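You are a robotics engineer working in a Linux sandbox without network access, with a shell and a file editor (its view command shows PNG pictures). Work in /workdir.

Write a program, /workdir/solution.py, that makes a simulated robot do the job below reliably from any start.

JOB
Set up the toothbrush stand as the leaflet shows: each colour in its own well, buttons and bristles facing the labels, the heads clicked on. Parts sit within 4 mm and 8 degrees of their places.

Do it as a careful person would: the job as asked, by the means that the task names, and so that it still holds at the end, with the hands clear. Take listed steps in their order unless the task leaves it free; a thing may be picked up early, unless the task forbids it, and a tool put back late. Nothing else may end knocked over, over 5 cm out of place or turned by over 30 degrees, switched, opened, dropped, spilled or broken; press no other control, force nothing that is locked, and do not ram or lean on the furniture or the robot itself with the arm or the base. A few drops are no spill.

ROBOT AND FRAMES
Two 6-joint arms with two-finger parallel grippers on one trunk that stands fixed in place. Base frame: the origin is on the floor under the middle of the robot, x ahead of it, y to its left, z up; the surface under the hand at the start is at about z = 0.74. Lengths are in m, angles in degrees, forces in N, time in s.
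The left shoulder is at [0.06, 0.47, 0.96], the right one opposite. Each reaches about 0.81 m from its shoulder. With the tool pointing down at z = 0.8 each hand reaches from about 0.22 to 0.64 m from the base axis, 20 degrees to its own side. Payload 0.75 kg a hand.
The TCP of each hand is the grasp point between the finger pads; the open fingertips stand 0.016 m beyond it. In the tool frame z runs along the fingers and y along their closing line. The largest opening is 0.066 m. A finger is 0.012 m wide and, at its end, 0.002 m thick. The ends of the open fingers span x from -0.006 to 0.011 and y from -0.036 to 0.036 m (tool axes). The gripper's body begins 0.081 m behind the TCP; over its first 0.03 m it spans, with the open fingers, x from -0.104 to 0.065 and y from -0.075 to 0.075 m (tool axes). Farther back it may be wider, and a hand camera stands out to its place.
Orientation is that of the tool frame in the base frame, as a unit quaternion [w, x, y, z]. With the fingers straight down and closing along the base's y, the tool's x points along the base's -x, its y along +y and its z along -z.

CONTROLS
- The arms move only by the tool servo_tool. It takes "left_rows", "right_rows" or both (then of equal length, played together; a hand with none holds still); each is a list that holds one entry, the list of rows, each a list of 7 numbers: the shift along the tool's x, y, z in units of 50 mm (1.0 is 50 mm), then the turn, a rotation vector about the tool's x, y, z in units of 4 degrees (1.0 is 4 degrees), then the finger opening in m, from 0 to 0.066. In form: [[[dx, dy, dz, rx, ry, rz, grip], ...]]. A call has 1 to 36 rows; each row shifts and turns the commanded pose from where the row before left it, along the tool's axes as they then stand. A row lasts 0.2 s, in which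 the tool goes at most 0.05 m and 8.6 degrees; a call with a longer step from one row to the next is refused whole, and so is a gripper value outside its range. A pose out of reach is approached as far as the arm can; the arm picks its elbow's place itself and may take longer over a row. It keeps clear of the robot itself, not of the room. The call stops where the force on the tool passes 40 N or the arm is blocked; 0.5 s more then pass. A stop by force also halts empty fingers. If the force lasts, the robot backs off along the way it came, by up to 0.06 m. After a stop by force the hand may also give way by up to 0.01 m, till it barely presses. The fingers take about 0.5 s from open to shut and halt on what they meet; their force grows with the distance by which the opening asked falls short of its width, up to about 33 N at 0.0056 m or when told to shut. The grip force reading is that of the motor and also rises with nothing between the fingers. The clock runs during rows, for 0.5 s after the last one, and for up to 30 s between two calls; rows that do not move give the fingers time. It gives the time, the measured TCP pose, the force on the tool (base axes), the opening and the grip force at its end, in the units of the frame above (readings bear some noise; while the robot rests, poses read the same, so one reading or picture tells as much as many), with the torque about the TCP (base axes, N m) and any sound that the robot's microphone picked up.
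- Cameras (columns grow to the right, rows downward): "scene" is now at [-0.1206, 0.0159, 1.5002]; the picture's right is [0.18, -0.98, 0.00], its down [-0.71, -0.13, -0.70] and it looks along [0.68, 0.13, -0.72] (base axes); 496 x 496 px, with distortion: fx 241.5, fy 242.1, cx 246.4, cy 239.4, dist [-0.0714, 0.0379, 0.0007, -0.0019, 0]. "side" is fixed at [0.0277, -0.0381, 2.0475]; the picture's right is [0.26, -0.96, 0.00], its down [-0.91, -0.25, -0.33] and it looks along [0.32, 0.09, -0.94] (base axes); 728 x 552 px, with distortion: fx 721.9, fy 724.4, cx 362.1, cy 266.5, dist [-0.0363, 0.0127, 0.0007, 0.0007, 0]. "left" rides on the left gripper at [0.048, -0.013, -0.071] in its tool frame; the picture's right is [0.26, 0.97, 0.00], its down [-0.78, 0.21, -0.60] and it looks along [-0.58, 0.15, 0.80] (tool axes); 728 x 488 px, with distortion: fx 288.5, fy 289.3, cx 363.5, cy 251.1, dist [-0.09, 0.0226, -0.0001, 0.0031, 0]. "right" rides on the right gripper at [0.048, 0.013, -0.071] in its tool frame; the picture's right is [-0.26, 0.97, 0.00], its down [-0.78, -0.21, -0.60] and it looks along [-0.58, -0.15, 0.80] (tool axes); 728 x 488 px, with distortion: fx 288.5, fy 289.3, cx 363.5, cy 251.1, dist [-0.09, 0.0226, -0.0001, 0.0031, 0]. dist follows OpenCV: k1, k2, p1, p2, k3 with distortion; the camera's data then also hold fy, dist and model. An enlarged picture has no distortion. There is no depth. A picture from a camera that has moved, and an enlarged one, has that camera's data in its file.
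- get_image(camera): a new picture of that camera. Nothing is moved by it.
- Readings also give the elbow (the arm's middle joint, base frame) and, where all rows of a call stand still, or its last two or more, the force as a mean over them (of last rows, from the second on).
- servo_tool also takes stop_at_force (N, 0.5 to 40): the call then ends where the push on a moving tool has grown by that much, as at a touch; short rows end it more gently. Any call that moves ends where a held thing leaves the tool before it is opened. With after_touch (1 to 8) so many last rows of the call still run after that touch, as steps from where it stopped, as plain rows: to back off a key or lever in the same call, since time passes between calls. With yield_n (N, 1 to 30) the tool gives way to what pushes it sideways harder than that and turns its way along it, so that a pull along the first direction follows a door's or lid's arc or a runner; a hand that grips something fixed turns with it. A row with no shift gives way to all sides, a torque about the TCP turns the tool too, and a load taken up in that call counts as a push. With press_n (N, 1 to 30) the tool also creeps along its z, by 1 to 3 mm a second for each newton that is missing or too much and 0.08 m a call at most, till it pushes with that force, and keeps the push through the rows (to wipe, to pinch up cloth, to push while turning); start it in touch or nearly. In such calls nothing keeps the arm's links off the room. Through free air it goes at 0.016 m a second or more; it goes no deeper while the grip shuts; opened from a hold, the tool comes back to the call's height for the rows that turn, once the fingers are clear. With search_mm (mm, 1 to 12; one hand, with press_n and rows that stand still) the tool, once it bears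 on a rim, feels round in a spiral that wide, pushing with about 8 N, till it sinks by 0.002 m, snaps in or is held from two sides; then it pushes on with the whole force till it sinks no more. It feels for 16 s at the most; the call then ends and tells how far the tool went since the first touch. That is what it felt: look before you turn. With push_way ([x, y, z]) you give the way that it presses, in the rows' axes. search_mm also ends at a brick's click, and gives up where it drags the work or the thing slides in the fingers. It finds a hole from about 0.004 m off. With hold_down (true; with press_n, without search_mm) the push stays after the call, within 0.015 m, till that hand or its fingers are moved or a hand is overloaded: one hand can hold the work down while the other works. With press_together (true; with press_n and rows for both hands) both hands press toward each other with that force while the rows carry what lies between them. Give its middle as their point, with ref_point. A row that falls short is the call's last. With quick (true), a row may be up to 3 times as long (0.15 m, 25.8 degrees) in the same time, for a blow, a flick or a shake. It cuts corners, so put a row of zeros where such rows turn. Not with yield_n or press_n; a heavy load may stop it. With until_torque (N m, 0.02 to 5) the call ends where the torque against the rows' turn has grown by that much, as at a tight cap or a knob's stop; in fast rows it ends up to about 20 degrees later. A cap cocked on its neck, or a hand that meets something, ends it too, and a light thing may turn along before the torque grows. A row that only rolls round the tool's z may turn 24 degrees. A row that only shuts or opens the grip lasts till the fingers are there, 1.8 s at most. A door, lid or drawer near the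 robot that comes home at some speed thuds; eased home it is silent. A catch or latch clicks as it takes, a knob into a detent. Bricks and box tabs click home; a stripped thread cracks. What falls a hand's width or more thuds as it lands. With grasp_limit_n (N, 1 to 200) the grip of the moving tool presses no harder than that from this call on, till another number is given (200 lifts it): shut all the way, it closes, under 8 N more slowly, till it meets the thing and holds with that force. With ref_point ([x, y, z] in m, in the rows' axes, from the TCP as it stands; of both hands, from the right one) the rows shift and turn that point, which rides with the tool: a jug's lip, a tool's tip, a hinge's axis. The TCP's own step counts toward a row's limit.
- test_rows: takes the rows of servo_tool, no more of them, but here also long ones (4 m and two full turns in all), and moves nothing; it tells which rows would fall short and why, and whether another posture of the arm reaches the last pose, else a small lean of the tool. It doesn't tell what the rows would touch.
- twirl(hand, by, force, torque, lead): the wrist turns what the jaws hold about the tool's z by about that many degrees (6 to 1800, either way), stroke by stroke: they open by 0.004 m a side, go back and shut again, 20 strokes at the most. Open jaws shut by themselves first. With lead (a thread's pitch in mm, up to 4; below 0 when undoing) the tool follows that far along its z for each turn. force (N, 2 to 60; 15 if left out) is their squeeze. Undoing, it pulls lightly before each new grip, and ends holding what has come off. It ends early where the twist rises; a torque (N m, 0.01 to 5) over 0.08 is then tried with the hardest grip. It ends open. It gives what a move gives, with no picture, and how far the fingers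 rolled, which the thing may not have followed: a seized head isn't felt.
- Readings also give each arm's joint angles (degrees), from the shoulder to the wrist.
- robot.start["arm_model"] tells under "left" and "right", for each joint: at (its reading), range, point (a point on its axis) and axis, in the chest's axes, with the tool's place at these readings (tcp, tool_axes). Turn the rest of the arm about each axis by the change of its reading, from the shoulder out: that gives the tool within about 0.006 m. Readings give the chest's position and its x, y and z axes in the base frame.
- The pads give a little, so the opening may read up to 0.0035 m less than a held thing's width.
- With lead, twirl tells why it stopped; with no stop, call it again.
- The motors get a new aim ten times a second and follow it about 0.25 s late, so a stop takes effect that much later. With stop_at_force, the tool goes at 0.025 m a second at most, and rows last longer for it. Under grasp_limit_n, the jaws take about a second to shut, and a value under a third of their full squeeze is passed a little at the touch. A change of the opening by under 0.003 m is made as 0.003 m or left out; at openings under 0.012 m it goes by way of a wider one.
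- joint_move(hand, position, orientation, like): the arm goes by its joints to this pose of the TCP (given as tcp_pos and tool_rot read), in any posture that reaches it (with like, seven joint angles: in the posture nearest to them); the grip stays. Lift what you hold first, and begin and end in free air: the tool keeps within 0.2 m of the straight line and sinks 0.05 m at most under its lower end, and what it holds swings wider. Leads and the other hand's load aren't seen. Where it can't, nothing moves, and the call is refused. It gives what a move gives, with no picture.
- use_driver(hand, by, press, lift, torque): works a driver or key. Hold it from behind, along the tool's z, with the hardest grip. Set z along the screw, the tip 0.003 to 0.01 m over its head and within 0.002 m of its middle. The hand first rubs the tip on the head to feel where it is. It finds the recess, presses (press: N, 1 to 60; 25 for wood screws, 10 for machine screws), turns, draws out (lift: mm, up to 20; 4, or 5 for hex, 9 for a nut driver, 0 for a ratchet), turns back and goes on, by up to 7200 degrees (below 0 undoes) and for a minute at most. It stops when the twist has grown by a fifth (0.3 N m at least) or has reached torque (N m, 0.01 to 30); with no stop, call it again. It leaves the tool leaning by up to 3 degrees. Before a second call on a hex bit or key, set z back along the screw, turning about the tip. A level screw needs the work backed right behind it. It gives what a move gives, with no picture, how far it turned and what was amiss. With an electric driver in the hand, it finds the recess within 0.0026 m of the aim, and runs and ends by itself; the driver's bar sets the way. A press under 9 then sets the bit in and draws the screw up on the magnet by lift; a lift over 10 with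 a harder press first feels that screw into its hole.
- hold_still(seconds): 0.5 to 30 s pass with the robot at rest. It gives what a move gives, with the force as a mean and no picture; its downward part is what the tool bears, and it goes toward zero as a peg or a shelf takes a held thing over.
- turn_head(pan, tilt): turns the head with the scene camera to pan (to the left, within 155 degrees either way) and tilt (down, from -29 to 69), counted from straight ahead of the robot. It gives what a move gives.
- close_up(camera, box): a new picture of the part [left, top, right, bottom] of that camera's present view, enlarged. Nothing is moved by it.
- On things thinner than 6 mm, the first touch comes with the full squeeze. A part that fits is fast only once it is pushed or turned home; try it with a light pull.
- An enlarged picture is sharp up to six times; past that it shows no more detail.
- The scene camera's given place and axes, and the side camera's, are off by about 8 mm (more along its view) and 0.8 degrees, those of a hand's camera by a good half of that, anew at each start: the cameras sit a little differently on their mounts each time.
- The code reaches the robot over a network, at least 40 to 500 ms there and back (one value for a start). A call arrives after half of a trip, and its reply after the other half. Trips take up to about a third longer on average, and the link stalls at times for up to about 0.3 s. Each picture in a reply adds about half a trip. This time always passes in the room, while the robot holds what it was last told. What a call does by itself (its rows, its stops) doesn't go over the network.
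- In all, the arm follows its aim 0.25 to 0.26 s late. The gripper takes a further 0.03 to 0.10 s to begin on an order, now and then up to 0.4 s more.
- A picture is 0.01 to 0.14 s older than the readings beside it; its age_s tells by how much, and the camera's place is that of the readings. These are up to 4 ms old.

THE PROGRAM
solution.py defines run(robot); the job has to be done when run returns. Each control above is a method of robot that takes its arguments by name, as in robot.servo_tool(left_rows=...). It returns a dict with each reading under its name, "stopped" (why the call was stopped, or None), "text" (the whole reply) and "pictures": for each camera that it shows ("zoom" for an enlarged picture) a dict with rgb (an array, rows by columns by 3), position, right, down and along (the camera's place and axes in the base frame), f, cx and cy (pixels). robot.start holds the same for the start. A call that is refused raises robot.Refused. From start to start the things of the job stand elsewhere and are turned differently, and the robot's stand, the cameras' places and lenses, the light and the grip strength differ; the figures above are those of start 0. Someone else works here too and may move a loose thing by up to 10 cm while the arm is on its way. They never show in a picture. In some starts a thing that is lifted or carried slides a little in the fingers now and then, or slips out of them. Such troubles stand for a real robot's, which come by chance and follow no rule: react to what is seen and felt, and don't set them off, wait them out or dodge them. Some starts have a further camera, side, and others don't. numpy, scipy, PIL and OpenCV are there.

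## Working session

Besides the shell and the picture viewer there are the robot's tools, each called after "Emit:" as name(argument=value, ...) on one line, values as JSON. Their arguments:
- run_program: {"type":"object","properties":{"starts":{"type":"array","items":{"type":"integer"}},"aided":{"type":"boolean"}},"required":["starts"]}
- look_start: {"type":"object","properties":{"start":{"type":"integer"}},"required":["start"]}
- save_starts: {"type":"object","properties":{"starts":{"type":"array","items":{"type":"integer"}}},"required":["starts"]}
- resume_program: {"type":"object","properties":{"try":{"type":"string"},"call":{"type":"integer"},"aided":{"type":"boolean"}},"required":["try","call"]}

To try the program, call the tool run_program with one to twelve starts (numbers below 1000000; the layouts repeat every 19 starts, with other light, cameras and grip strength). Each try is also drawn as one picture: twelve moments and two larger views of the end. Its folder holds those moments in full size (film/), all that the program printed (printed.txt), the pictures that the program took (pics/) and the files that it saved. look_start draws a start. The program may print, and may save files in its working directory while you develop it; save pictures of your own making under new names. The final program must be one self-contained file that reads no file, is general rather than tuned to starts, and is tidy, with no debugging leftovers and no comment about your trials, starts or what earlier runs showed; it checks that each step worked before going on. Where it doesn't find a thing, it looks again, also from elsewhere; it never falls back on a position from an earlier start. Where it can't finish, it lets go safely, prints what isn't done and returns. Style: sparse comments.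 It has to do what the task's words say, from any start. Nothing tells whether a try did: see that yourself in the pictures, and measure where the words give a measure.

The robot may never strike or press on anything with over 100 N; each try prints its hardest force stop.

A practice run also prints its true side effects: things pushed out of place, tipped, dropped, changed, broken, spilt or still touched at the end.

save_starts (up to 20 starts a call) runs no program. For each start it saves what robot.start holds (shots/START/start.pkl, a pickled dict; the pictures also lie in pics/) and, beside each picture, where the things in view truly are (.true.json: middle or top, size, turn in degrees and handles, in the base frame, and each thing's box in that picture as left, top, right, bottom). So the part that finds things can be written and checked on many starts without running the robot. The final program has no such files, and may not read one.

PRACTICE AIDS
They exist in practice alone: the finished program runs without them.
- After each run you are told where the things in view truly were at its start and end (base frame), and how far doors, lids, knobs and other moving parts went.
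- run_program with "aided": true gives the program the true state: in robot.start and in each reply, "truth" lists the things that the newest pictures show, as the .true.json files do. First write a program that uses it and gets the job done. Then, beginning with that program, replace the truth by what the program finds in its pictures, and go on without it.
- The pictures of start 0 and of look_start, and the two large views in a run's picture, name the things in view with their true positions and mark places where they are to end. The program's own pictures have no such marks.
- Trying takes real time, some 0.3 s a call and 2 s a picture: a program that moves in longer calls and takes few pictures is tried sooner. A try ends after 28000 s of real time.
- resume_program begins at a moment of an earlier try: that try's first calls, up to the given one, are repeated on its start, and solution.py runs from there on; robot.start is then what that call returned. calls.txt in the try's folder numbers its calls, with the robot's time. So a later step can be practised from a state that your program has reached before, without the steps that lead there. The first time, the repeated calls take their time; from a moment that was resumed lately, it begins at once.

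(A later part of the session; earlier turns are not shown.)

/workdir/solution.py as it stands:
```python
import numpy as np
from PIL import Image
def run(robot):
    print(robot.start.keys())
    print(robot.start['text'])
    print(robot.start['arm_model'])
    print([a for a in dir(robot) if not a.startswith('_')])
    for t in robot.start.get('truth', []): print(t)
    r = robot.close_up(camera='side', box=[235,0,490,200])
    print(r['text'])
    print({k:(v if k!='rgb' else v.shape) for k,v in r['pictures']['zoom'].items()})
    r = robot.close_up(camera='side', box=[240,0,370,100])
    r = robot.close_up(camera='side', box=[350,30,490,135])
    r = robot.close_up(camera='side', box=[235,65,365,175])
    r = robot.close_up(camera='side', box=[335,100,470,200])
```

View /workdir/pics/leaf.png

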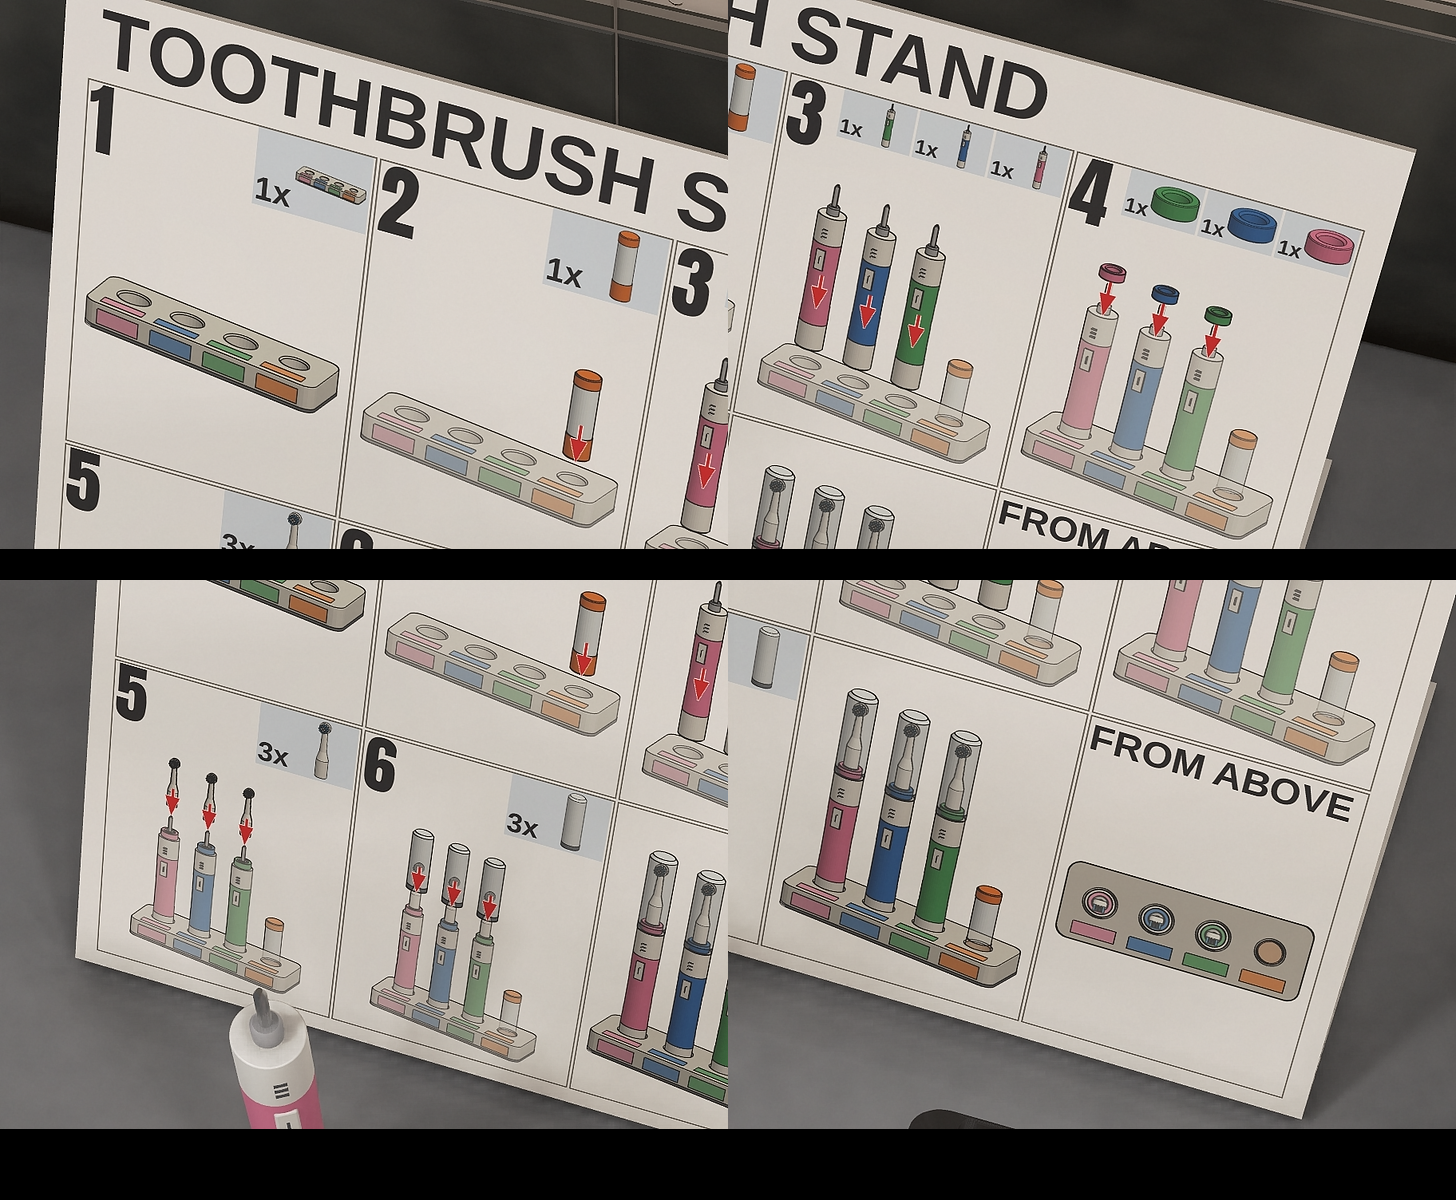

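```bash
cd /workdir; cat > summ.py <<'EOF'
import pickle, json, glob, numpy as np
from PIL import Image, ImageDraw
for s in range(19):
    st=pickle.load(open(f'shots/{s}/start.pkl','rb'))
    T={}
    for f in glob.glob(f'shots/{s}/pics/*.true.json'):
        for t in json.load(open(f))['things']:
            T[(t['name'],tuple(t['centre']))]=t
    print(s, list(st['pictures']), st['left_tcp_pos'], st['right_tcp_pos'], st['head pan, tilt'], np.round(st['pictures']['scene']['position'],3))
    print('   ', '; '.join(f"{t['name'].replace('brush ','').replace('tooth','')} {t['centre'][0]:.2f},{t['centre'][1]:.2f} y{t['yaw']:.0f}" for k,t in sorted(T.items())))
    if s<19: print('   ', {t['name'].split()[-1]:(t['size'],t['foot_top_z'][0]) for k,t in sorted(T.items())}) if s<3 else None
W=Image.new('RGB',(5*400,4*300))
for s in range(19):
    m=Image.open(f'shots/{s}/pics/000_scene.png').crop((80,120,420,375)).resize((400,300),Image.LANCZOS)
    ImageDraw.Draw(m).text((3,3),str(s),fill='red')
    W.paste(m,((s%5)*400,(s//5)*300))
W.save('pics/all.png')
EOF
python3 summ.py
```

```text
0 ['scene', 'right', 'left', 'side'] [0.3505, 0.0475, 0.9564] [0.4334, -0.3068, 0.9943] [10.4, 45.9] [-0.121  0.016  1.5  ]
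    blue handle 0.36,0.44 y-138; blue ring 0.51,0.05 y4; head 0.31,-0.13 y-68; head 0.33,-0.17 y-68; head 0.34,-0.21 y-68; hood 0.44,-0.10 y-41; hood 0.51,-0.23 y-9; hood 0.60,-0.14 y-1; green handle 0.36,0.33 y-55; green ring 0.51,0.19 y-84; peg block 0.33,-0.17 y-68; pink handle 0.58,0.25 y-60; pink ring 0.48,0.14 y-134; sand timer 0.49,-0.01 y127; stand 0.36,0.07 y-67; stand leaflet 0.74,0.16 y-93
    {'handle': ([0.028, 0.028, 0.182], 0.74), 'ring': ([0.022, 0.022, 0.009], 0.74), 'head': ([0.014, 0.016, 0.072], 0.75), 'hood': ([0.028, 0.028, 0.09], 0.74), 'block': ([0.14, 0.044, 0.02], 0.74), 'timer': ([0.024, 0.024, 0.082], 0.74), 'stand': ([0.224, 0.08, 0.026], 0.74), 'leaflet': ([0.42, 0.193, 0.265], 0.74)}
1 ['scene', 'right', 'left', 'side'] [0.3334, 0.1182, 0.9847] [0.4099, -0.211, 0.9994] [8.1, 57.2] [-0.132  0.011  1.484]
    blue handle 0.53,0.31 y-98; blue ring 0.51,0.17 y17; head 0.36,-0.09 y-76; head 0.37,-0.13 y-76; head 0.39,-0.17 y-76; hood 0.26,-0.10 y2; hood 0.54,-0.03 y-81; hood 0.57,-0.21 y-47; green handle 0.62,0.20 y-84; green ring 0.40,0.48 y94; peg block 0.38,-0.13 y-76; pink handle 0.47,0.34 y-94; pink ring 0.43,0.37 y-40; sand timer 0.34,0.14 y-153; stand 0.42,0.10 y-94
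    {'handle': ([0.028, 0.028, 0.182], 0.74), 'ring': ([0.022, 0.022, 0.009], 0.74), 'head': ([0.014, 0.016, 0.072], 0.75), 'hood': ([0.028, 0.028, 0.09], 0.74), 'block': ([0.14, 0.044, 0.02], 0.74), 'timer': ([0.024, 0.024, 0.082], 0.74), 'stand': ([0.224, 0.08, 0.026], 0.74)}
2 ['scene', 'right', 'left', 'side'] [0.3692, 0.1966, 1.0326] [0.3326, -0.1228, 1.054] [8.6, 48.4] [-0.122  0.013  1.496]
    blue handle 0.48,0.34 y-73; blue ring 0.36,0.12 y2; head 0.50,-0.10 y-93; head 0.50,-0.05 y-93; head 0.50,-0.01 y-93; hood 0.30,0.09 y-68; hood 0.30,0.17 y172; hood 0.58,-0.20 y164; green handle 0.64,0.23 y-74; green ring 0.27,0.29 y121; peg block 0.50,-0.05 y-93; pink handle 0.64,0.35 y-82; pink ring 0.59,0.36 y-148; sand timer 0.50,-0.23 y128; stand 0.50,0.17 y112
    {'handle': ([0.028, 0.028, 0.182], 0.74), 'ring': ([0.022, 0.022, 0.009], 0.74), 'head': ([0.014, 0.016, 0.072], 0.75), 'hood': ([0.028, 0.028, 0.09], 0.74), 'block': ([0.14, 0.044, 0.02], 0.74), 'timer': ([0.024, 0.024, 0.082], 0.74), 'stand': ([0.224, 0.08, 0.026], 0.74)}
3 ['scene', 'right', 'left', 'side'] [0.335, 0.2504, 1.0533] [0.3489, -0.0596, 1.0174] [13.7, 57.9] [-0.135  0.018  1.483]
    blue handle 0.54,0.36 y-114; blue ring 0.24,0.24 y-93; head 0.30,-0.05 y-88; head 0.30,-0.09 y-88; head 0.30,-0.14 y-88; hood 0.35,0.08 y-5; hood 0.50,-0.18 y96; hood 0.52,0.13 y-69; green handle 0.48,0.33 y-61; green ring 0.39,0.49 y-79; peg block 0.30,-0.09 y-88; pink handle 0.39,0.40 y-88; pink ring 0.30,0.31 y177; sand timer 0.26,0.07 y-114; stand 0.44,0.22 y-175; stand leaflet 0.71,0.04 y-93
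4 ['scene', 'right', 'left', 'side'] [0.3457, 0.077, 1.0407] [0.3496, -0.229, 1.0657] [4.8, 44.1] [-0.117  0.008  1.502]
    blue handle 0.43,0.43 y-124; blue ring 0.40,0.08 y-164; head 0.37,-0.10 y-65; head 0.39,-0.14 y-65; head 0.40,-0.18 y-65; hood 0.23,-0.12 y-40; hood 0.50,-0.31 y-92; hood 0.59,-0.10 y81; green handle 0.40,0.21 y-99; green ring 0.38,0.39 y-124; peg block 0.39,-0.14 y-65; pink handle 0.35,0.28 y-113; pink ring 0.32,0.38 y56; sand timer 0.34,0.04 y-47; stand 0.51,0.07 y-112
5 ['scene', 'right', 'left', 'side'] [0.3621, 0.2095, 1.0411] [0.2776, -0.0839, 1.0641] [19.1, 49.0] [-0.127  0.028  1.496]
    blue handle 0.49,0.47 y-79; blue ring 0.28,0.29 y108; head 0.58,-0.06 y-95; head 0.58,-0.01 y-95; head 0.58,0.03 y-95; hood 0.46,-0.15 y21; hood 0.57,-0.16 y-44; hood 0.66,0.09 y-13; green handle 0.52,0.30 y-81; green ring 0.57,0.43 y-56; peg block 0.58,-0.01 y-95; pink handle 0.52,0.39 y-71; pink ring 0.41,0.36 y-16; sand timer 0.51,0.08 y93; stand 0.47,0.19 y161
6 ['scene', 'right', 'left', 'side'] [0.3011, 0.1871, 1.0868] [0.3293, -0.1302, 1.0255] [10.2, 55.3] [-0.13   0.014  1.487]
    blue handle 0.45,0.43 y-127; blue ring 0.55,0.25 y-74; head 0.41,0.03 y-65; head 0.43,-0.01 y-65; head 0.45,-0.06 y-65; hood 0.22,0.03 y8; hood 0.28,0.02 y112; hood 0.54,-0.16 y62; green handle 0.44,0.27 y-106; green ring 0.49,0.28 y86; peg block 0.43,-0.01 y-65; pink handle 0.55,0.31 y-55; pink ring 0.35,0.31 y-142; sand timer 0.36,0.16 y117; stand 0.52,0.15 y4
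7 ['scene', 'right', 'left', 'side'] [0.3243, 0.1429, 1.0402] [0.3707, -0.1935, 0.9874] [9.7, 46.5] [-0.121  0.015  1.499]
    blue handle 0.53,0.39 y-82; blue ring 0.51,0.32 y116; head 0.46,-0.20 y-92; head 0.46,-0.15 y-92; head 0.46,-0.11 y-92; hood 0.28,-0.14 y135; hood 0.47,0.08 y-162; hood 0.49,-0.01 y107; green handle 0.48,0.26 y-86; green ring 0.49,0.13 y62; peg block 0.46,-0.15 y-92; pink handle 0.40,0.27 y-44; pink ring 0.42,0.35 y-169; sand timer 0.40,0.14 y91; stand 0.58,0.15 y-83
8 ['scene', 'right', 'left', 'side'] [0.3321, 0.1236, 1.027] [0.3208, -0.1511, 1.0549] [-2.6, 54.1] [-0.127 -0.004  1.487]
    blue handle 0.66,0.33 y-141; blue ring 0.34,0.19 y-141; head 0.48,-0.11 y-88; head 0.49,-0.16 y-88; head 0.49,-0.20 y-88; hood 0.28,-0.01 y-22; hood 0.34,-0.10 y-3; hood 0.53,0.16 y66; green handle 0.40,0.23 y-52; green ring 0.55,0.34 y145; peg block 0.49,-0.16 y-88; pink handle 0.59,0.26 y-70; pink ring 0.38,0.12 y-20; sand timer 0.28,-0.18 y-172; stand 0.53,0.03 y156
9 ['scene', 'right', 'left', 'side'] [0.4223, 0.2587, 1.0068] [0.3388, -0.1022, 0.9988] [8.4, 46.6] [-0.121  0.013  1.499]
    blue handle 0.64,0.51 y-113; blue ring 0.35,0.37 y178; head 0.39,-0.02 y-66; head 0.41,-0.06 y-66; head 0.42,-0.10 y-66; hood 0.40,0.13 y105; hood 0.40,0.05 y-180; hood 0.66,0.10 y62; green handle 0.54,0.35 y-61; green ring 0.59,0.44 y-49; peg block 0.41,-0.06 y-66; pink handle 0.46,0.39 y-100; pink ring 0.46,0.64 y-72; sand timer 0.39,0.26 y50; stand 0.54,0.18 y109; stand leaflet 0.79,0.26 y-91
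10 ['scene', 'right', 'left', 'side'] [0.3768, 0.1806, 1.0086] [0.3253, -0.1391, 0.9978] [19.9, 52.7] [-0.131  0.028  1.49 ]
    blue handle 0.47,0.48 y-102; blue ring 0.42,0.07 y-66; head 0.42,-0.08 y-109; head 0.43,-0.03 y-109; head 0.45,0.01 y-109; hood 0.36,-0.15 y178; hood 0.52,-0.08 y-126; hood 0.57,0.06 y-51; green handle 0.55,0.36 y-61; green ring 0.51,0.29 y3; peg block 0.43,-0.04 y-109; pink handle 0.40,0.38 y-59; pink ring 0.50,0.56 y86; sand timer 0.63,-0.15 y-62; stand 0.34,0.23 y-62; stand leaflet 0.74,0.17 y-82
11 ['scene', 'right', 'left', 'side'] [0.3564, 0.2196, 1.0611] [0.3227, -0.146, 1.0451] [13.9, 51.9] [-0.128  0.02   1.491]
    blue handle 0.48,0.52 y-123; blue ring 0.48,0.06 y2; head 0.44,-0.12 y-108; head 0.46,-0.08 y-108; head 0.47,-0.04 y-108; hood 0.32,-0.14 y107; hood 0.60,0.14 y29; hood 0.60,-0.04 y89; green handle 0.51,0.27 y-79; green ring 0.54,0.39 y-111; peg block 0.46,-0.08 y-108; pink handle 0.47,0.43 y-111; pink ring 0.53,0.18 y28; sand timer 0.49,0.12 y-110; stand 0.39,0.14 y-103
12 ['scene', 'right', 'left', 'side'] [0.3453, 0.0784, 1.0254] [0.3838, -0.2675, 1.0565] [-0.7, 60.7] [-1.36e-01 -1.00e-03  1.48e+00]
    blue handle 0.55,0.33 y-110; blue ring 0.29,-0.02 y-122; head 0.43,-0.13 y-99; head 0.44,-0.08 y-99; head 0.44,-0.04 y-99; hood 0.37,-0.13 y0; hood 0.52,-0.11 y-18; hood 0.52,-0.25 y-93; green handle 0.41,0.23 y-81; green ring 0.26,0.21 y13; peg block 0.44,-0.08 y-99; pink handle 0.41,0.30 y-58; pink ring 0.22,0.26 y77; sand timer 0.24,-0.03 y-68; stand 0.43,0.11 y165; stand leaflet 0.69,0.07 y-87
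13 ['scene', 'right', 'left', 'side'] [0.3222, 0.1471, 1.0471] [0.3352, -0.1146, 1.0166] [18.4, 46.8] [-0.124  0.028  1.499]
    blue handle 0.57,0.48 y-75; blue ring 0.36,0.30 y4; head 0.27,-0.10 y-116; head 0.29,-0.06 y-116; head 0.31,-0.02 y-116; hood 0.27,0.24 y35; hood 0.42,-0.05 y-128; hood 0.45,-0.23 y-3; green handle 0.42,0.33 y-113; green ring 0.35,0.48 y77; peg block 0.29,-0.06 y-116; pink handle 0.57,0.37 y-50; pink ring 0.43,0.28 y-106; sand timer 0.35,0.08 y138; stand 0.53,0.11 y-70
14 ['scene', 'right', 'left', 'side'] [0.4299, 0.364, 1.065] [0.2832, -0.0613, 1.0651] [7.7, 56.6] [-0.132  0.01   1.485]
    blue handle 0.36,0.39 y-89; blue ring 0.48,-0.04 y-145; head 0.34,-0.07 y-52; head 0.37,-0.11 y-52; head 0.40,-0.15 y-52; hood 0.46,0.01 y67; hood 0.47,0.23 y-134; hood 0.55,0.29 y-91; green handle 0.47,0.29 y-108; green ring 0.44,0.47 y-54; peg block 0.37,-0.11 y-52; pink handle 0.41,0.32 y-106; pink ring 0.59,0.47 y-153; sand timer 0.56,-0.14 y121; stand 0.41,0.12 y169
15 ['scene', 'right', 'left', 'side'] [0.3711, 0.1926, 1.0005] [0.3275, -0.135, 1.0233] [2.9, 40.9] [-0.115  0.005  1.508]
    blue handle 0.67,0.34 y-108; blue ring 0.42,0.06 y-59; head 0.29,-0.04 y-50; head 0.32,-0.08 y-50; head 0.35,-0.11 y-50; hood 0.44,-0.21 y145; hood 0.47,0.05 y7; hood 0.49,-0.14 y40; green handle 0.57,0.12 y-69; green ring 0.30,0.29 y39; peg block 0.32,-0.08 y-50; pink handle 0.64,0.28 y-65; pink ring 0.53,0.27 y177; sand timer 0.57,-0.17 y-145; stand 0.41,0.21 y-74
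16 ['scene', 'right', 'left', 'side'] [0.331, 0.1266, 1.0265] [0.3169, -0.1583, 1.0611] [15.3, 52.9] [-0.129  0.021  1.49 ]
    blue handle 0.51,0.34 y-133; blue ring 0.36,0.34 y97; head 0.26,-0.02 y-82; head 0.27,-0.06 y-82; head 0.28,-0.10 y-82; hood 0.33,-0.18 y18; hood 0.47,0.14 y-87; hood 0.53,0.13 y87; green handle 0.38,0.19 y-48; green ring 0.35,0.49 y172; peg block 0.27,-0.06 y-82; pink handle 0.55,0.23 y-105; pink ring 0.42,0.37 y133; sand timer 0.45,0.20 y-47; stand 0.49,-0.10 y122; stand leaflet 0.71,0.08 y-91
17 ['scene', 'right', 'left', 'side'] [0.3547, 0.2223, 1.0677] [0.2844, -0.0565, 1.0621] [19.6, 46.4] [-0.125  0.029  1.499]
    blue handle 0.47,0.50 y-121; blue ring 0.34,0.51 y51; head 0.46,0.07 y-85; head 0.46,0.03 y-85; head 0.47,-0.02 y-85; hood 0.27,-0.05 y-44; hood 0.32,0.01 y-3; hood 0.56,-0.02 y-12; green handle 0.40,0.42 y-95; green ring 0.31,0.12 y-56; peg block 0.46,0.03 y-85; pink handle 0.54,0.46 y-41; pink ring 0.41,0.48 y-15; sand timer 0.40,-0.07 y16; stand 0.47,0.24 y21
18 ['scene', 'right', 'left', 'side'] [0.3187, 0.1539, 1.0659] [0.3465, -0.0715, 1.0154] [1.0, 44.0] [-0.117  0.002  1.503]
    blue handle 0.48,0.34 y-128; blue ring 0.48,0.28 y-124; head 0.37,-0.16 y-126; head 0.39,-0.13 y-126; head 0.42,-0.09 y-126; hood 0.28,0.06 y-51; hood 0.51,0.11 y128; hood 0.58,0.16 y51; green handle 0.49,0.19 y-101; green ring 0.55,0.28 y125; peg block 0.40,-0.13 y-126; pink handle 0.36,0.32 y-61; pink ring 0.50,0.47 y-80; sand timer 0.54,-0.18 y-78; stand 0.38,0.09 y-88
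```

View /workdir/pics/all.png

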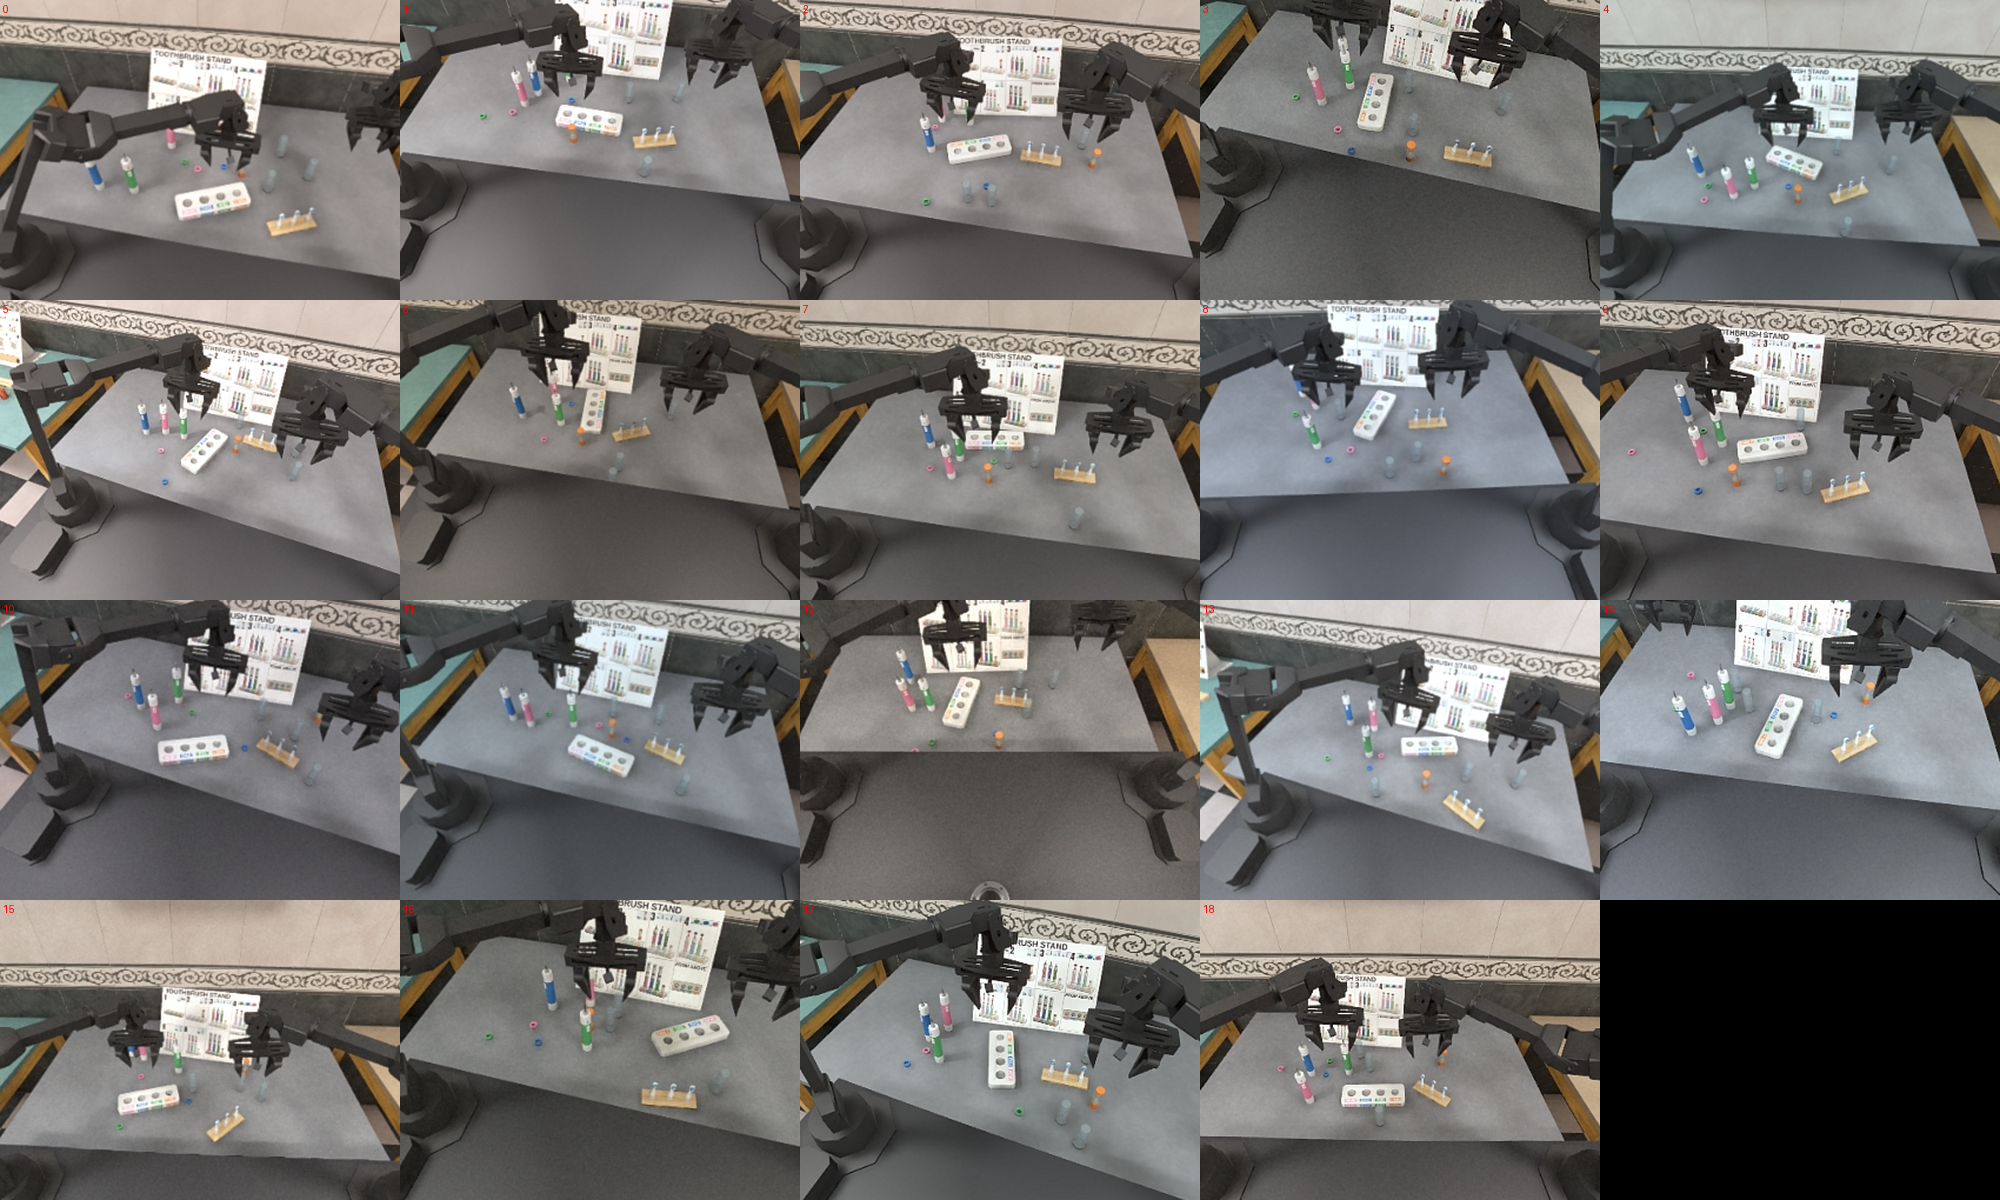

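```bash
cd /workdir; cat > c1.py <<'EOF'
import pickle, numpy as np
from scipy.spatial.transform import Rotation as Ro
np.set_printoptions(precision=4,suppress=True,linewidth=200)
for s in range(0,19,2):
    st=pickle.load(open(f'shots/{s}/start.pkl','rb'))
    out=[]
    for h in ('left',):
        q=st[h+'_tool_rot']; R=Ro.from_quat([*q[1:],q[0]]).as_matrix(); p=np.array(st[h+'_tcp_pos']); c=st['pictures'][h]
        print(s,h,R.T@(c['position']-p),R.T@c['along'],R.T@c['right'],c['f'],c['cx'],c['cy'],c['rgb'].shape,c['dist'], st['arm_model'][h]['point'][1])
    for k in ('scene','side'):
        c=st['pictures'][k]; print('    ',k,c['position'],c['f'],c['rgb'].shape)
print(st['pictures']['left'].keys(), type(st['left_tcp_pos']), st['left_tcp_pos'], st['left_tool_rot'], st['left_joint angles'])
EOF
python3 c1.py; pip list 2>/dev/null | head -50; which gcc g++ cc
```

```text
0 left [ 0.0472 -0.0122 -0.071 ] [-0.5757  0.1532  0.8031] [ 0.2561  0.9667 -0.0009] 288.5 363.5 251.1 (488, 728, 3) [-0.09    0.0226 -0.0001  0.0031  0.    ] [0.06, 0.47, 0.0]
     scene [-0.1206  0.0159  1.5002] 241.5 (496, 496, 3)
     side [ 0.0277 -0.0381  2.0475] 721.9 (552, 728, 3)
2 left [ 0.0485 -0.013  -0.0712] [-0.5768  0.1529  0.8024] [0.2565 0.9665 0.0005] 288.5 363.5 251.1 (488, 728, 3) [-0.09    0.0226 -0.0001  0.0031  0.    ] [0.06, 0.47, 0.0]
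     scene [-0.1225  0.0128  1.4964] 234.4 (496, 496, 3)
     side [0.1281 0.0714 2.0901] 721.9 (552, 728, 3)
4 left [ 0.0487 -0.0122 -0.0711] [-0.5771  0.1541  0.8021] [ 0.2564  0.9666 -0.0011] 288.5 363.5 251.1 (488, 728, 3) [-0.09    0.0226 -0.0001  0.0031  0.    ] [0.06, 0.47, 0.0]
     scene [-0.1168  0.0075  1.502 ] 209.6 (496, 496, 3)
     side [ 0.0403 -0.2656  2.0697] 711.2 (552, 728, 3)
6 left [ 0.0485 -0.0119 -0.0707] [-0.578   0.153   0.8015] [ 0.2557  0.9667 -0.0002] 288.5 363.5 251.1 (488, 728, 3) [-0.09    0.0226 -0.0001  0.0031  0.    ] [0.06, 0.47, 0.0]
     scene [-0.1304  0.0138  1.4866] 202.9 (496, 496, 3)
     side [0.359  0.1748 1.7985] 432.7 (552, 728, 3)
8 left [ 0.0481 -0.0123 -0.071 ] [-0.5773  0.1531  0.802 ] [ 0.2562  0.9666 -0.0001] 288.5 363.5 251.1 (488, 728, 3) [-0.09    0.0226 -0.0001  0.0031  0.    ] [0.06, 0.47, 0.0]
     scene [-0.1268 -0.0037  1.4867] 227.4 (496, 496, 3)
     side [0.0576 0.1806 2.0686] 721.9 (552, 728, 3)
10 left [ 0.0483 -0.0122 -0.0711] [-0.5763  0.1539  0.8026] [ 0.2572  0.9664 -0.0006] 288.5 363.5 251.1 (488, 728, 3) [-0.09    0.0226 -0.0001  0.0031  0.    ] [0.06, 0.47, 0.0]
     scene [-0.1311  0.0275  1.4903] 235.6 (496, 496, 3)
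     side [0.0954 0.2738 1.7829] 628.7 (552, 728, 3)
12 left [ 0.0475 -0.0125 -0.0711] [-0.577   0.1545  0.802 ] [ 0.2573  0.9663 -0.001 ] 288.5 363.5 251.1 (488, 728, 3) [-0.09    0.0226 -0.0001  0.0031  0.    ] [0.06, 0.47, 0.0]
     scene [-0.136  -0.0009  1.4796] 204.0 (496, 496, 3)
     side [0.2046 0.0692 1.706 ] 667.2 (552, 728, 3)
14 left [ 0.0479 -0.0134 -0.0712] [-0.5763  0.1549  0.8024] [ 0.2579  0.9662 -0.0014] 288.5 363.5 251.1 (488, 728, 3) [-0.09    0.0226 -0.0001  0.0031  0.    ] [0.06, 0.47, 0.0]
     scene [-0.1315  0.0102  1.4848] 252.7 (496, 496, 3)
     side [0.225  0.1902 1.7453] 706.1 (552, 728, 3)
16 left [ 0.0491 -0.0128 -0.0709] [-0.5764  0.1531  0.8027] [ 0.2549  0.967  -0.0014] 288.5 363.5 251.1 (488, 728, 3) [-0.09    0.0226 -0.0001  0.0031  0.    ] [0.06, 0.47, 0.0]
     scene [-0.1293  0.0212  1.49  ] 264.3 (496, 496, 3)
     side [0.0299 0.4107 2.1024] 721.9 (552, 728, 3)
18 left [ 0.0472 -0.0126 -0.071 ] [-0.577   0.1525  0.8024] [0.2562 0.9665 0.0007] 288.5 363.5 251.1 (488, 728, 3) [-0.09    0.0226 -0.0001  0.0031  0.    ] [0.06, 0.47, 0.0]
     scene [-0.1174  0.0015  1.5032] 203.1 (496, 496, 3)
     side [0.45   0.1785 1.7687] 441.3 (552, 728, 3)
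dict_keys(['position', 'right', 'down', 'along', 'f', 'cx', 'cy', 'fy', 'dist', 'model', 'age_s', 'rgb']) <class 'list'> [0.3187, 0.1539, 1.0659] [-0.004, 0.0, 1.0, 0.004] [50.7, 10.1, 0.0, 75.9, 0.1, 94.6, 50.6]which: no gcc in (/usr/local/sbin:/usr/local/bin:/usr/sbin:/usr/bin:/sbin:/bin)
which: no g++ in (/usr/local/sbin:/usr/local/bin:/usr/sbin:/usr/bin:/sbin:/bin)
which: no cc in (/usr/local/sbin:/usr/local/bin:/usr/sbin:/usr/bin:/sbin:/bin)
```

```bash
cd /workdir; mkdir -p src exp
cat > exp/base.py <<'EOF'
import numpy as np, cv2, pickle, time
from scipy.spatial.transform import Rotation as Ro
np.set_printoptions(precision=4, suppress=True, linewidth=200)
def rot(ax, deg):
    return Ro.from_rotvec(np.radians(deg)*np.asarray(ax, float)).as_matrix()
X,Y,Z = np.eye(3)
def rv(R): return np.degrees(Ro.from_matrix(R).as_rotvec())
def tool(az, tilt, flip=False):
    R = rot(Z, az) @ rot(Y, 180 - tilt)
    return R @ rot(Z, 180) if flip else R
def pose(r, h):
    q = r[h+'_tool_rot']
    return Ro.from_quat([*q[1:], q[0]]).as_matrix(), np.array(r[h+'_tcp_pos'], float)
SH = {'left': np.array([.06,.47,.96]), 'right': np.array([.06,-.47,.96])}
def azim(h, p): d = np.asarray(p)-SH[h]; return np.degrees(np.arctan2(d[1], d[0]))
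LOG=[]
class Arm:
    def __init__(s, robot, h):
        s.robot, s.h = robot, h
        s.R, s.p = pose(robot.start, h); s.g = robot.start[h+'_gripper_width']; s.g=min(s.g,.066)
    def rows(s, R, p, g=None, step=.025, astep=6, hold=0):
        g = s.g if g is None else g
        w = rv(s.R.T @ R); d = np.asarray(p)-s.p
        n = int(max(1, np.ceil(np.linalg.norm(d)/step), np.ceil(np.linalg.norm(w)/astep)))
        out = []
        for i in range(n):
            Ri = s.R @ Ro.from_rotvec(np.radians(w)*i/n).as_matrix()
            out.append([*(Ri.T@d/n/.05), *(w/n/4), g])
        out += [[0]*6+[g]]*hold
        s.R, s.p, s.g = R, np.asarray(p, float), g
        return [[float(v) for v in r] for r in out]
    def go(s, R=None, p=None, g=None, step=.025, astep=6, hold=0, tag='', **kw):
        R = s.R if R is None else R; p = s.p if p is None else p
        rows = s.rows(R, p, g, step, astep, hold)
        for i in range(0, len(rows), 36):
            r = s.robot.servo_tool(**{s.h+'_rows': [rows[i:i+36]]}, **kw)
        s.r = r
        Rm, pm = pose(r, s.h)
        print(tag, s.h, 't', r['time_s'], 'cmd', s.p, 'err mm', np.round((pm-s.p)*1e3,1), 'deg', np.round(rv(Rm@s.R.T),2), 'F', r[s.h+'_force'], 'w', r[s.h+'_gripper_width'], r[s.h+'_gripper_force'], r['stopped'], list(r.get('pictures',{})))
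        LOG.append(dict(kind='move', h=s.h, R=s.R, p=s.p, tag=tag, r={k:v for k,v in r.items() if k!='pictures'}))
        return r
def snap(robot, cam, box=None, tag=''):
    r = robot.get_image(camera=cam) if box is None else robot.close_up(camera=cam, box=[int(round(b)) for b in box])
    LOG.append(dict(kind='pic', cam=cam, box=box, tag=tag, r=r))
    return r
def save(name='log.pkl'): pickle.dump(LOG, open(name,'wb'))
def truth(r, name): return [t for t in r['truth'] if name in t['name']]
EOF
cat > exp/e1.py <<'EOF'
def run(robot):
    L, Rr = Arm(robot,'left'), Arm(robot,'right')
    r = L.go(p=L.p+[0,0,.1]); print(r['text'])
    L.go(); L.go(hold=3)
    for d in ([.03,0,0],[-.03,0,0],[0,.03,0],[0,-.03,0],[0,0,.03],[0,0,-.03]):
        L.go(p=L.p+d)
    for k in range(6): L.go(p=L.p+[.002,0,0])
    for k in range(6): L.go(p=L.p+[0,0,.002])
    for k in range(6): L.go(p=L.p+[0,.002,0])
    L.go(R=tool(-50,45), p=[.36,.12,1.03])
    Rr.go(R=tool(60,80), p=[.30,-.14,1.05])
    r=snap(robot,'right'); print(r['text']); snap(robot,'left'); snap(robot,'scene'); 
    snap(robot,'scene',[140,140,340,340]); snap(robot,'side',[200,100,500,400])
    L.go(g=0.0); snap(robot,'left'); snap(robot,'right')
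    L.go(g=0.03); snap(robot,'left')
    L.go(g=0.066)
    Rr.go(R=tool(50,60), p=[.29,-.22,.86]); snap(robot,'right')
    save()
EOF
cat exp/base.py exp/e1.py > solution.py
```

```text
(no output)
```

Emit:
run_program(starts=[0], aided=true)

```text
start 0: the program ran to its end; ended at 38 s after 42 calls; force stops 0; side effects: none; picture: runs/003_start0/film.png
truly, at the start (base frame, m): toothbrush stand middle [0.361, 0.069, 0.753], turned -67.0 degrees; pink brush handle middle [0.576, 0.253, 0.831], turned -60.0 degrees; pink ring middle [0.482, 0.138, 0.744], turned -134.0 degrees; brush hood middle [0.602, -0.142, 0.785], turned -1.0 degrees; blue brush handle middle [0.357, 0.442, 0.831], turned -138.0 degrees; blue ring middle [0.511, 0.052, 0.744], turned 4.0 degrees; brush hood middle [0.443, -0.1, 0.785], turned -41.0 degrees; green brush handle middle [0.364, 0.325, 0.831], turned -55.0 degrees; green ring middle [0.508, 0.189, 0.744], turned -84.0 degrees; brush hood middle [0.513, -0.231, 0.785], turned -9.0 degrees; sand timer middle [0.486, -0.011, 0.781], turned 127.0 degrees; brush head middle [0.308, -0.129, 0.786], turned -68.0 degrees; brush head middle [0.325, -0.171, 0.786], turned -68.0 degrees; brush head middle [0.341, -0.213, 0.786], turned -68.0 degrees; peg block middle [0.326, -0.171, 0.75], turned -68.0 degrees; toothbrush stand leaflet middle [0.744, 0.161, 0.873], turned -93.0 degrees
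truly, at the end (base frame, m): toothbrush stand middle [0.361, 0.069, 0.753], turned -67.0 degrees; pink brush handle middle [0.576, 0.253, 0.831], turned -60.0 degrees; pink ring middle [0.482, 0.138, 0.744], turned -134.0 degrees; brush hood middle [0.602, -0.142, 0.785], turned -1.0 degrees; blue brush handle middle [0.357, 0.442, 0.831], turned -138.0 degrees; blue ring middle [0.511, 0.052, 0.744], turned 4.0 degrees; brush hood middle [0.443, -0.1, 0.785], turned -41.0 degrees; green brush handle middle [0.364, 0.325, 0.831], turned -55.0 degrees; green ring middle [0.508, 0.189, 0.744], turned -84.0 degrees; brush hood middle [0.513, -0.231, 0.785], turned -9.0 degrees; sand timer middle [0.486, -0.011, 0.781], turned 127.0 degrees; brush head middle [0.308, -0.129, 0.786], turned -68.0 degrees; brush head middle [0.325, -0.171, 0.786], turned -68.0 degrees; brush head middle [0.341, -0.213, 0.786], turned -68.0 degrees; peg block middle [0.326, -0.171, 0.75], turned -68.0 degrees; toothbrush stand leaflet middle [0.744, 0.161, 0.873], turned -93.0 degrees
-0.11  0.12] F [-16.9, 22.9, -12.4] w 0.066 0.0 None []
 left t 14.5 cmd [0.3625 0.0475 1.0564] err mm [-11.9   1.3   4.9] deg [-0.34 -0.11  0.12] F [-16.1, 22.0, -12.8] w 0.066 0.0 None []
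 left t 15.3 cmd [0.3625 0.0475 1.0584] err mm [-11.9   1.7   3.7] deg [-0.23 -0.12  0.11] F [-15.3, 21.1, -11.9] w 0.066 0.1 None []
 left t 16.1 cmd [0.3625 0.0475 1.0604] err mm [-11.4   1.6   4.5] deg [-0.34 -0.11  0.12] F [-17.0, 21.5, -13.0] w 0.066 0.2 None []
 left t 16.8 cmd [0.3625 0.0475 1.0624] err mm [-11.2   1.4   4.2] deg [-0.34 -0.11  0.12] F [-16.4, 21.5, -12.9] w 0.066 0.2 None []
 left t 17.7 cmd [0.3625 0.0475 1.0644] err mm [-10.8   1.2   4.3] deg [-0.34 -0.12  0.23] F [-14.6, 22.5, -12.5] w 0.066 0.2 None []
 left t 18.5 cmd [0.3625 0.0475 1.0664] err mm [-10.6   0.8   4.4] deg [-0.34 -0.12  0.23] F [-13.3, 20.6, -12.3] w 0.066 0.0 None []
 left t 19.2 cmd [0.3625 0.0475 1.0684] err mm [-10.9   1.    4.4] deg [-0.34 -0.12  0.23] F [-14.7, 20.5, -11.0] w 0.066 0.1 None []
 left t 20.0 cmd [0.3625 0.0495 1.0684] err mm [-10.4  -1.2  -1. ] deg [0.   0.11 0.12] F [7.7, -12.7, 8.6] w 0.066 0.0 None []
 left t 20.9 cmd [0.3625 0.0515 1.0684] err mm [ -9.   -2.7 -10. ] deg [0.92 0.69 0.12] F [16.5, -22.5, 12.0] w 0.066 0.1 None []
 left t 21.6 cmd [0.3625 0.0535 1.0684] err mm [ -8.   -2.7 -12.7] deg [1.03 0.8  0.12] F [18.1, -26.7, 10.9] w 0.066 0.0 None []
 left t 22.4 cmd [0.3625 0.0555 1.0684] err mm [ -8.3  -2.6 -12.8] deg [1.15 0.91 0.12] F [17.6, -26.1, 12.2] w 0.066 0.0 None []
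 left t 23.2 cmd [0.3625 0.0575 1.0684] err mm [ -8.8  -2.5 -12. ] deg [1.03 0.8  0.12] F [17.6, -26.5, 11.6] w 0.066 0.0 None []
 left t 24.0 cmd [0.3625 0.0595 1.0684] err mm [ -8.8  -3.4 -12.4] deg [1.03 0.8  0.12] F [17.5, -26.1, 12.2] w 0.066 0.0 None []
 left t 26.9 cmd [0.36 0.12 1.03] err mm [-9.4 -0.7 -3.7] deg [0.49 0.51 0.32] F [8.9, -11.3, 1.9] w 0.066 0.1 None []
 right t 31.3 cmd [ 0.3  -0.14  1.05] err mm [ 0.6 -1.3  6.4] deg [ 0.15 -1.03 -0.36] F [1.1, 0.7, 8.6] w 0.066 0.1 None []
taken
 left t 33.3 cmd [0.36 0.12 1.03] err mm [-9.3  0.1 -4.1] deg [0.19 0.49 0.31] F [5.6, -9.2, 0.3] w 0.0 25.9 None []
 left t 34.5 cmd [0.36 0.12 1.03] err mm [-9.3  0.4 -4.2] deg [0.19 0.49 0.31] F [4.8, -5.2, -2.3] w 0.03 0.1 None []
 left t 35.6 cmd [0.36 0.12 1.03] err mm [-9.4  0.6 -4.3] deg [0.19 0.49 0.31] F [5.4, -6.2, -2.6] w 0.066 0.1 None []
 right t 37.8 cmd [ 0.29 -0.22  0.86] err mm [ 5.4 15.1 38. ] deg [ 4.21 -1.51  1.47] F [1.4, 3.2, 10.1] w 0.066 0.1 None []
```

```bash
cd /workdir; head -48 runs/003_start0/printed.txt | cut -c1-220; ls runs/003_start0 runs/003_start0/pics; tail -5 runs/003_start0/calls.txt | cut -c1-300
```

```text
 left t 1.4 cmd [0.3505 0.0475 1.0564] err mm [-0.1  1.2  3.3] deg [-0.46 -0.23  0.12] F [-14.9, 21.4, -11.4] w 0.066 0.1 None []
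time_s: 1.4
left_tcp_pos: [0.3504, 0.0487, 1.0597]
left_tool_rot: [-0.002, 0.0, 1.0, 0.002]
left_force: [-14.9, 21.4, -11.4]
left_torque: [-0.17, -0.16, 0.03]
left_gripper_width: 0.066
left_gripper_force: 0.1
left_joint angles: [55.4, 37.2, 0.0, 34.1, 0.1, 109.1, 55.4]
left_elbow: [0.1899, 0.2821, 1.163]
right_tcp_pos: [0.4333, -0.3065, 0.9943]
right_tool_rot: [-0.005, -0.001, 1.0, -0.001]
right_force: [-1.4, 0.1, -1.5]
right_torque: [-0.03, -0.26, -0.03]
right_gripper_width: 0.066
right_gripper_force: 0.1
right_joint angles: [23.6, 10.6, 0.0, 89.0, 0.2, 81.1, 23.4]
right_elbow: [0.1641, -0.425, 1.2441]
left joints allow a turn about the tool's z of: [230.0, -120.0]
chest position: [0.0002, 0.0001, 0.9602]
chest axes: [[1.0, 0.0, 0.0], [0.0, 1.0, 0.0], [0.0, 0.0, 1.0]]
head pan, tilt: [10.4, 45.9]
 left t 2.2 cmd [0.3505 0.0475 1.0564] err mm [-0.1  1.2  4.2] deg [-0.46 -0.11  0.12] F [-15.0, 22.4, -11.4] w 0.066 0.0 None []
 left t 3.5 cmd [0.3505 0.0475 1.0564] err mm [-0.1  1.1  4.3] deg [-0.46 -0.23  0.12] F [-13.1, 19.5, -10.5] w 0.066 0.1 None []
 left t 4.5 cmd [0.3805 0.0475 1.0564] err mm [-10.    0.4   4.4] deg [-0.46 -0.12  0.23] F [-10.4, 12.3, -5.1] w 0.066 0.0 None []
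 left t 5.5 cmd [0.3505 0.0475 1.0564] err mm [ -6.2  -1.4 -11.4] deg [0.92 0.8  0.  ] F [17.0, -25.2, 10.1] w 0.066 0.2 None []
 left t 6.4 cmd [0.3505 0.0775 1.0564] err mm [ -9.3  -2.3 -10.2] deg [0.8  0.8  0.12] F [13.7, -21.6, 8.0] w 0.066 0.1 None []
 left t 7.6 cmd [0.3505 0.0475 1.0564] err mm [-11.    3.9   4. ] deg [-0.46 -0.11 -0.11] F [-14.0, 21.1, -11.3] w 0.066 0.1 None []
 left t 8.6 cmd [0.3505 0.0475 1.0864] err mm [-10.3   2.6   3.5] deg [-0.46 -0.11  0.  ] F [-10.7, 17.0, -10.5] w 0.066 0.0 None []
 left t 9.6 cmd [0.3505 0.0475 1.0564] err mm [ -8.3  -0.3 -10.4] deg [1.03 0.8  0.  ] F [17.1, -25.1, 10.1] w 0.066 0.0 None []
 left t 10.4 cmd [0.3525 0.0475 1.0564] err mm [-9.9 -0.1 -9.8] deg [0.92 0.8  0.12] F [-2.7, 4.8, -8.1] w 0.066 0.1 None []
 left t 11.2 cmd [0.3545 0.0475 1.0564] err mm [-10.4   0.4  -7.4] deg [0.69 0.57 0.12] F [-0.5, 1.0, -4.8] w 0.066 0.1 None []
 left t 12.0 cmd [0.3565 0.0475 1.0564] err mm [-10.9   1.1   0.2] deg [0.   0.11 0.12] F [-11.9, 17.0, -11.9] w 0.066 0.1 None []
 left t 12.8 cmd [0.3585 0.0475 1.0564] err mm [-11.4   1.5   2.4] deg [-0.23 -0.    0.12] F [-13.9, 19.4, -11.2] w 0.066 0.1 None []
 left t 13.8 cmd [0.3605 0.0475 1.0564] err mm [-11.5   1.4   4.8] deg [-0.34 -0.11  0.12] F [-16.9, 22.9, -12.4] w 0.066 0.0 None []
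 left t 14.5 cmd [0.3625 0.0475 1.0564] err mm [-11.9   1.3   4.9] deg [-0.34 -0.11  0.12] F [-16.1, 22.0, -12.8] w 0.066 0.0 None []
 left t 15.3 cmd [0.3625 0.0475 1.0584] err mm [-11.9   1.7   3.7] deg [-0.23 -0.12  0.11] F [-15.3, 21.1, -11.9] w 0.066 0.1 None []
 left t 16.1 cmd [0.3625 0.0475 1.0604] err mm [-11.4   1.6   4.5] deg [-0.34 -0.11  0.12] F [-17.0, 21.5, -13.0] w 0.066 0.2 None []
 left t 16.8 cmd [0.3625 0.0475 1.0624] err mm [-11.2   1.4   4.2] deg [-0.34 -0.11  0.12] F [-16.4, 21.5, -12.9] w 0.066 0.2 None []
 left t 17.7 cmd [0.3625 0.0475 1.0644] err mm [-10.8   1.2   4.3] deg [-0.34 -0.12  0.23] F [-14.6, 22.5, -12.5] w 0.066 0.2 None []
 left t 18.5 cmd [0.3625 0.0475 1.0664] err mm [-10.6   0.8   4.4] deg [-0.34 -0.12  0.23] F [-13.3, 20.6, -12.3] w 0.066 0.0 None []
 left t 19.2 cmd [0.3625 0.0475 1.0684] err mm [-10.9   1.    4.4] deg [-0.34 -0.12  0.23] F [-14.7, 20.5, -11.0] w 0.066 0.1 None []
 left t 20.0 cmd [0.3625 0.0495 1.0684] err mm [-10.4  -1.2  -1. ] deg [0.   0.11 0.12] F [7.7, -12.7, 8.6] w 0.066 0.0 None []
 left t 20.9 cmd [0.3625 0.0515 1.0684] err mm [ -9.   -2.7 -10. ] deg [0.92 0.69 0.12] F [16.5, -22.5, 12.0] w 0.066 0.1 None []
 left t 21.6 cmd [0.3625 0.0535 1.0684] err mm [ -8.   -2.7 -12.7] deg [1.03 0.8  0.12] F [18.1, -26.7, 10.9] w 0.066 0.0 None []
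 left t 22.4 cmd [0.3625 0.0555 1.0684] err mm [ -8.3  -2.6 -12.8] deg [1.15 0.91 0.12] F [17.6, -26.1, 12.2] w 0.066 0.0 None []
 left t 23.2 cmd [0.3625 0.0575 1.0684] err mm [ -8.8  -2.5 -12. ] deg [1.03 0.8  0.12] F [17.6, -26.5, 11.6] w 0.066 0.0 None []
 left t 24.0 cmd [0.3625 0.0595 1.0684] err mm [ -8.8  -3.4 -12.4] deg [1.03 0.8  0.12] F [17.5, -26.1, 12.2] w 0.066 0.0 None []
runs/003_start0:
calls.txt
film
film.png
log.pkl
pics
printed.txt
solution.py

runs/003_start0/pics:
000_left.json
000_left.png
000_right.json
000_right.png
000_scene.json
000_scene.png
000_side.json
000_side.png
035_right.json
035_right.png
036_left.json
036_left.png
037_scene.json
037_scene.png
038_zoom.json
038_zoom.png
039_zoom.json
039_zoom.png
041_left.json
041_left.png
042_right.json
042_right.png
044_left.json
044_left.png
048_right.json
048_right.png
38 34.5 s servo_tool
39 34.6 s get_image
40 35.6 s servo_tool
41 37.8 s servo_tool
42 37.9 s get_image
```

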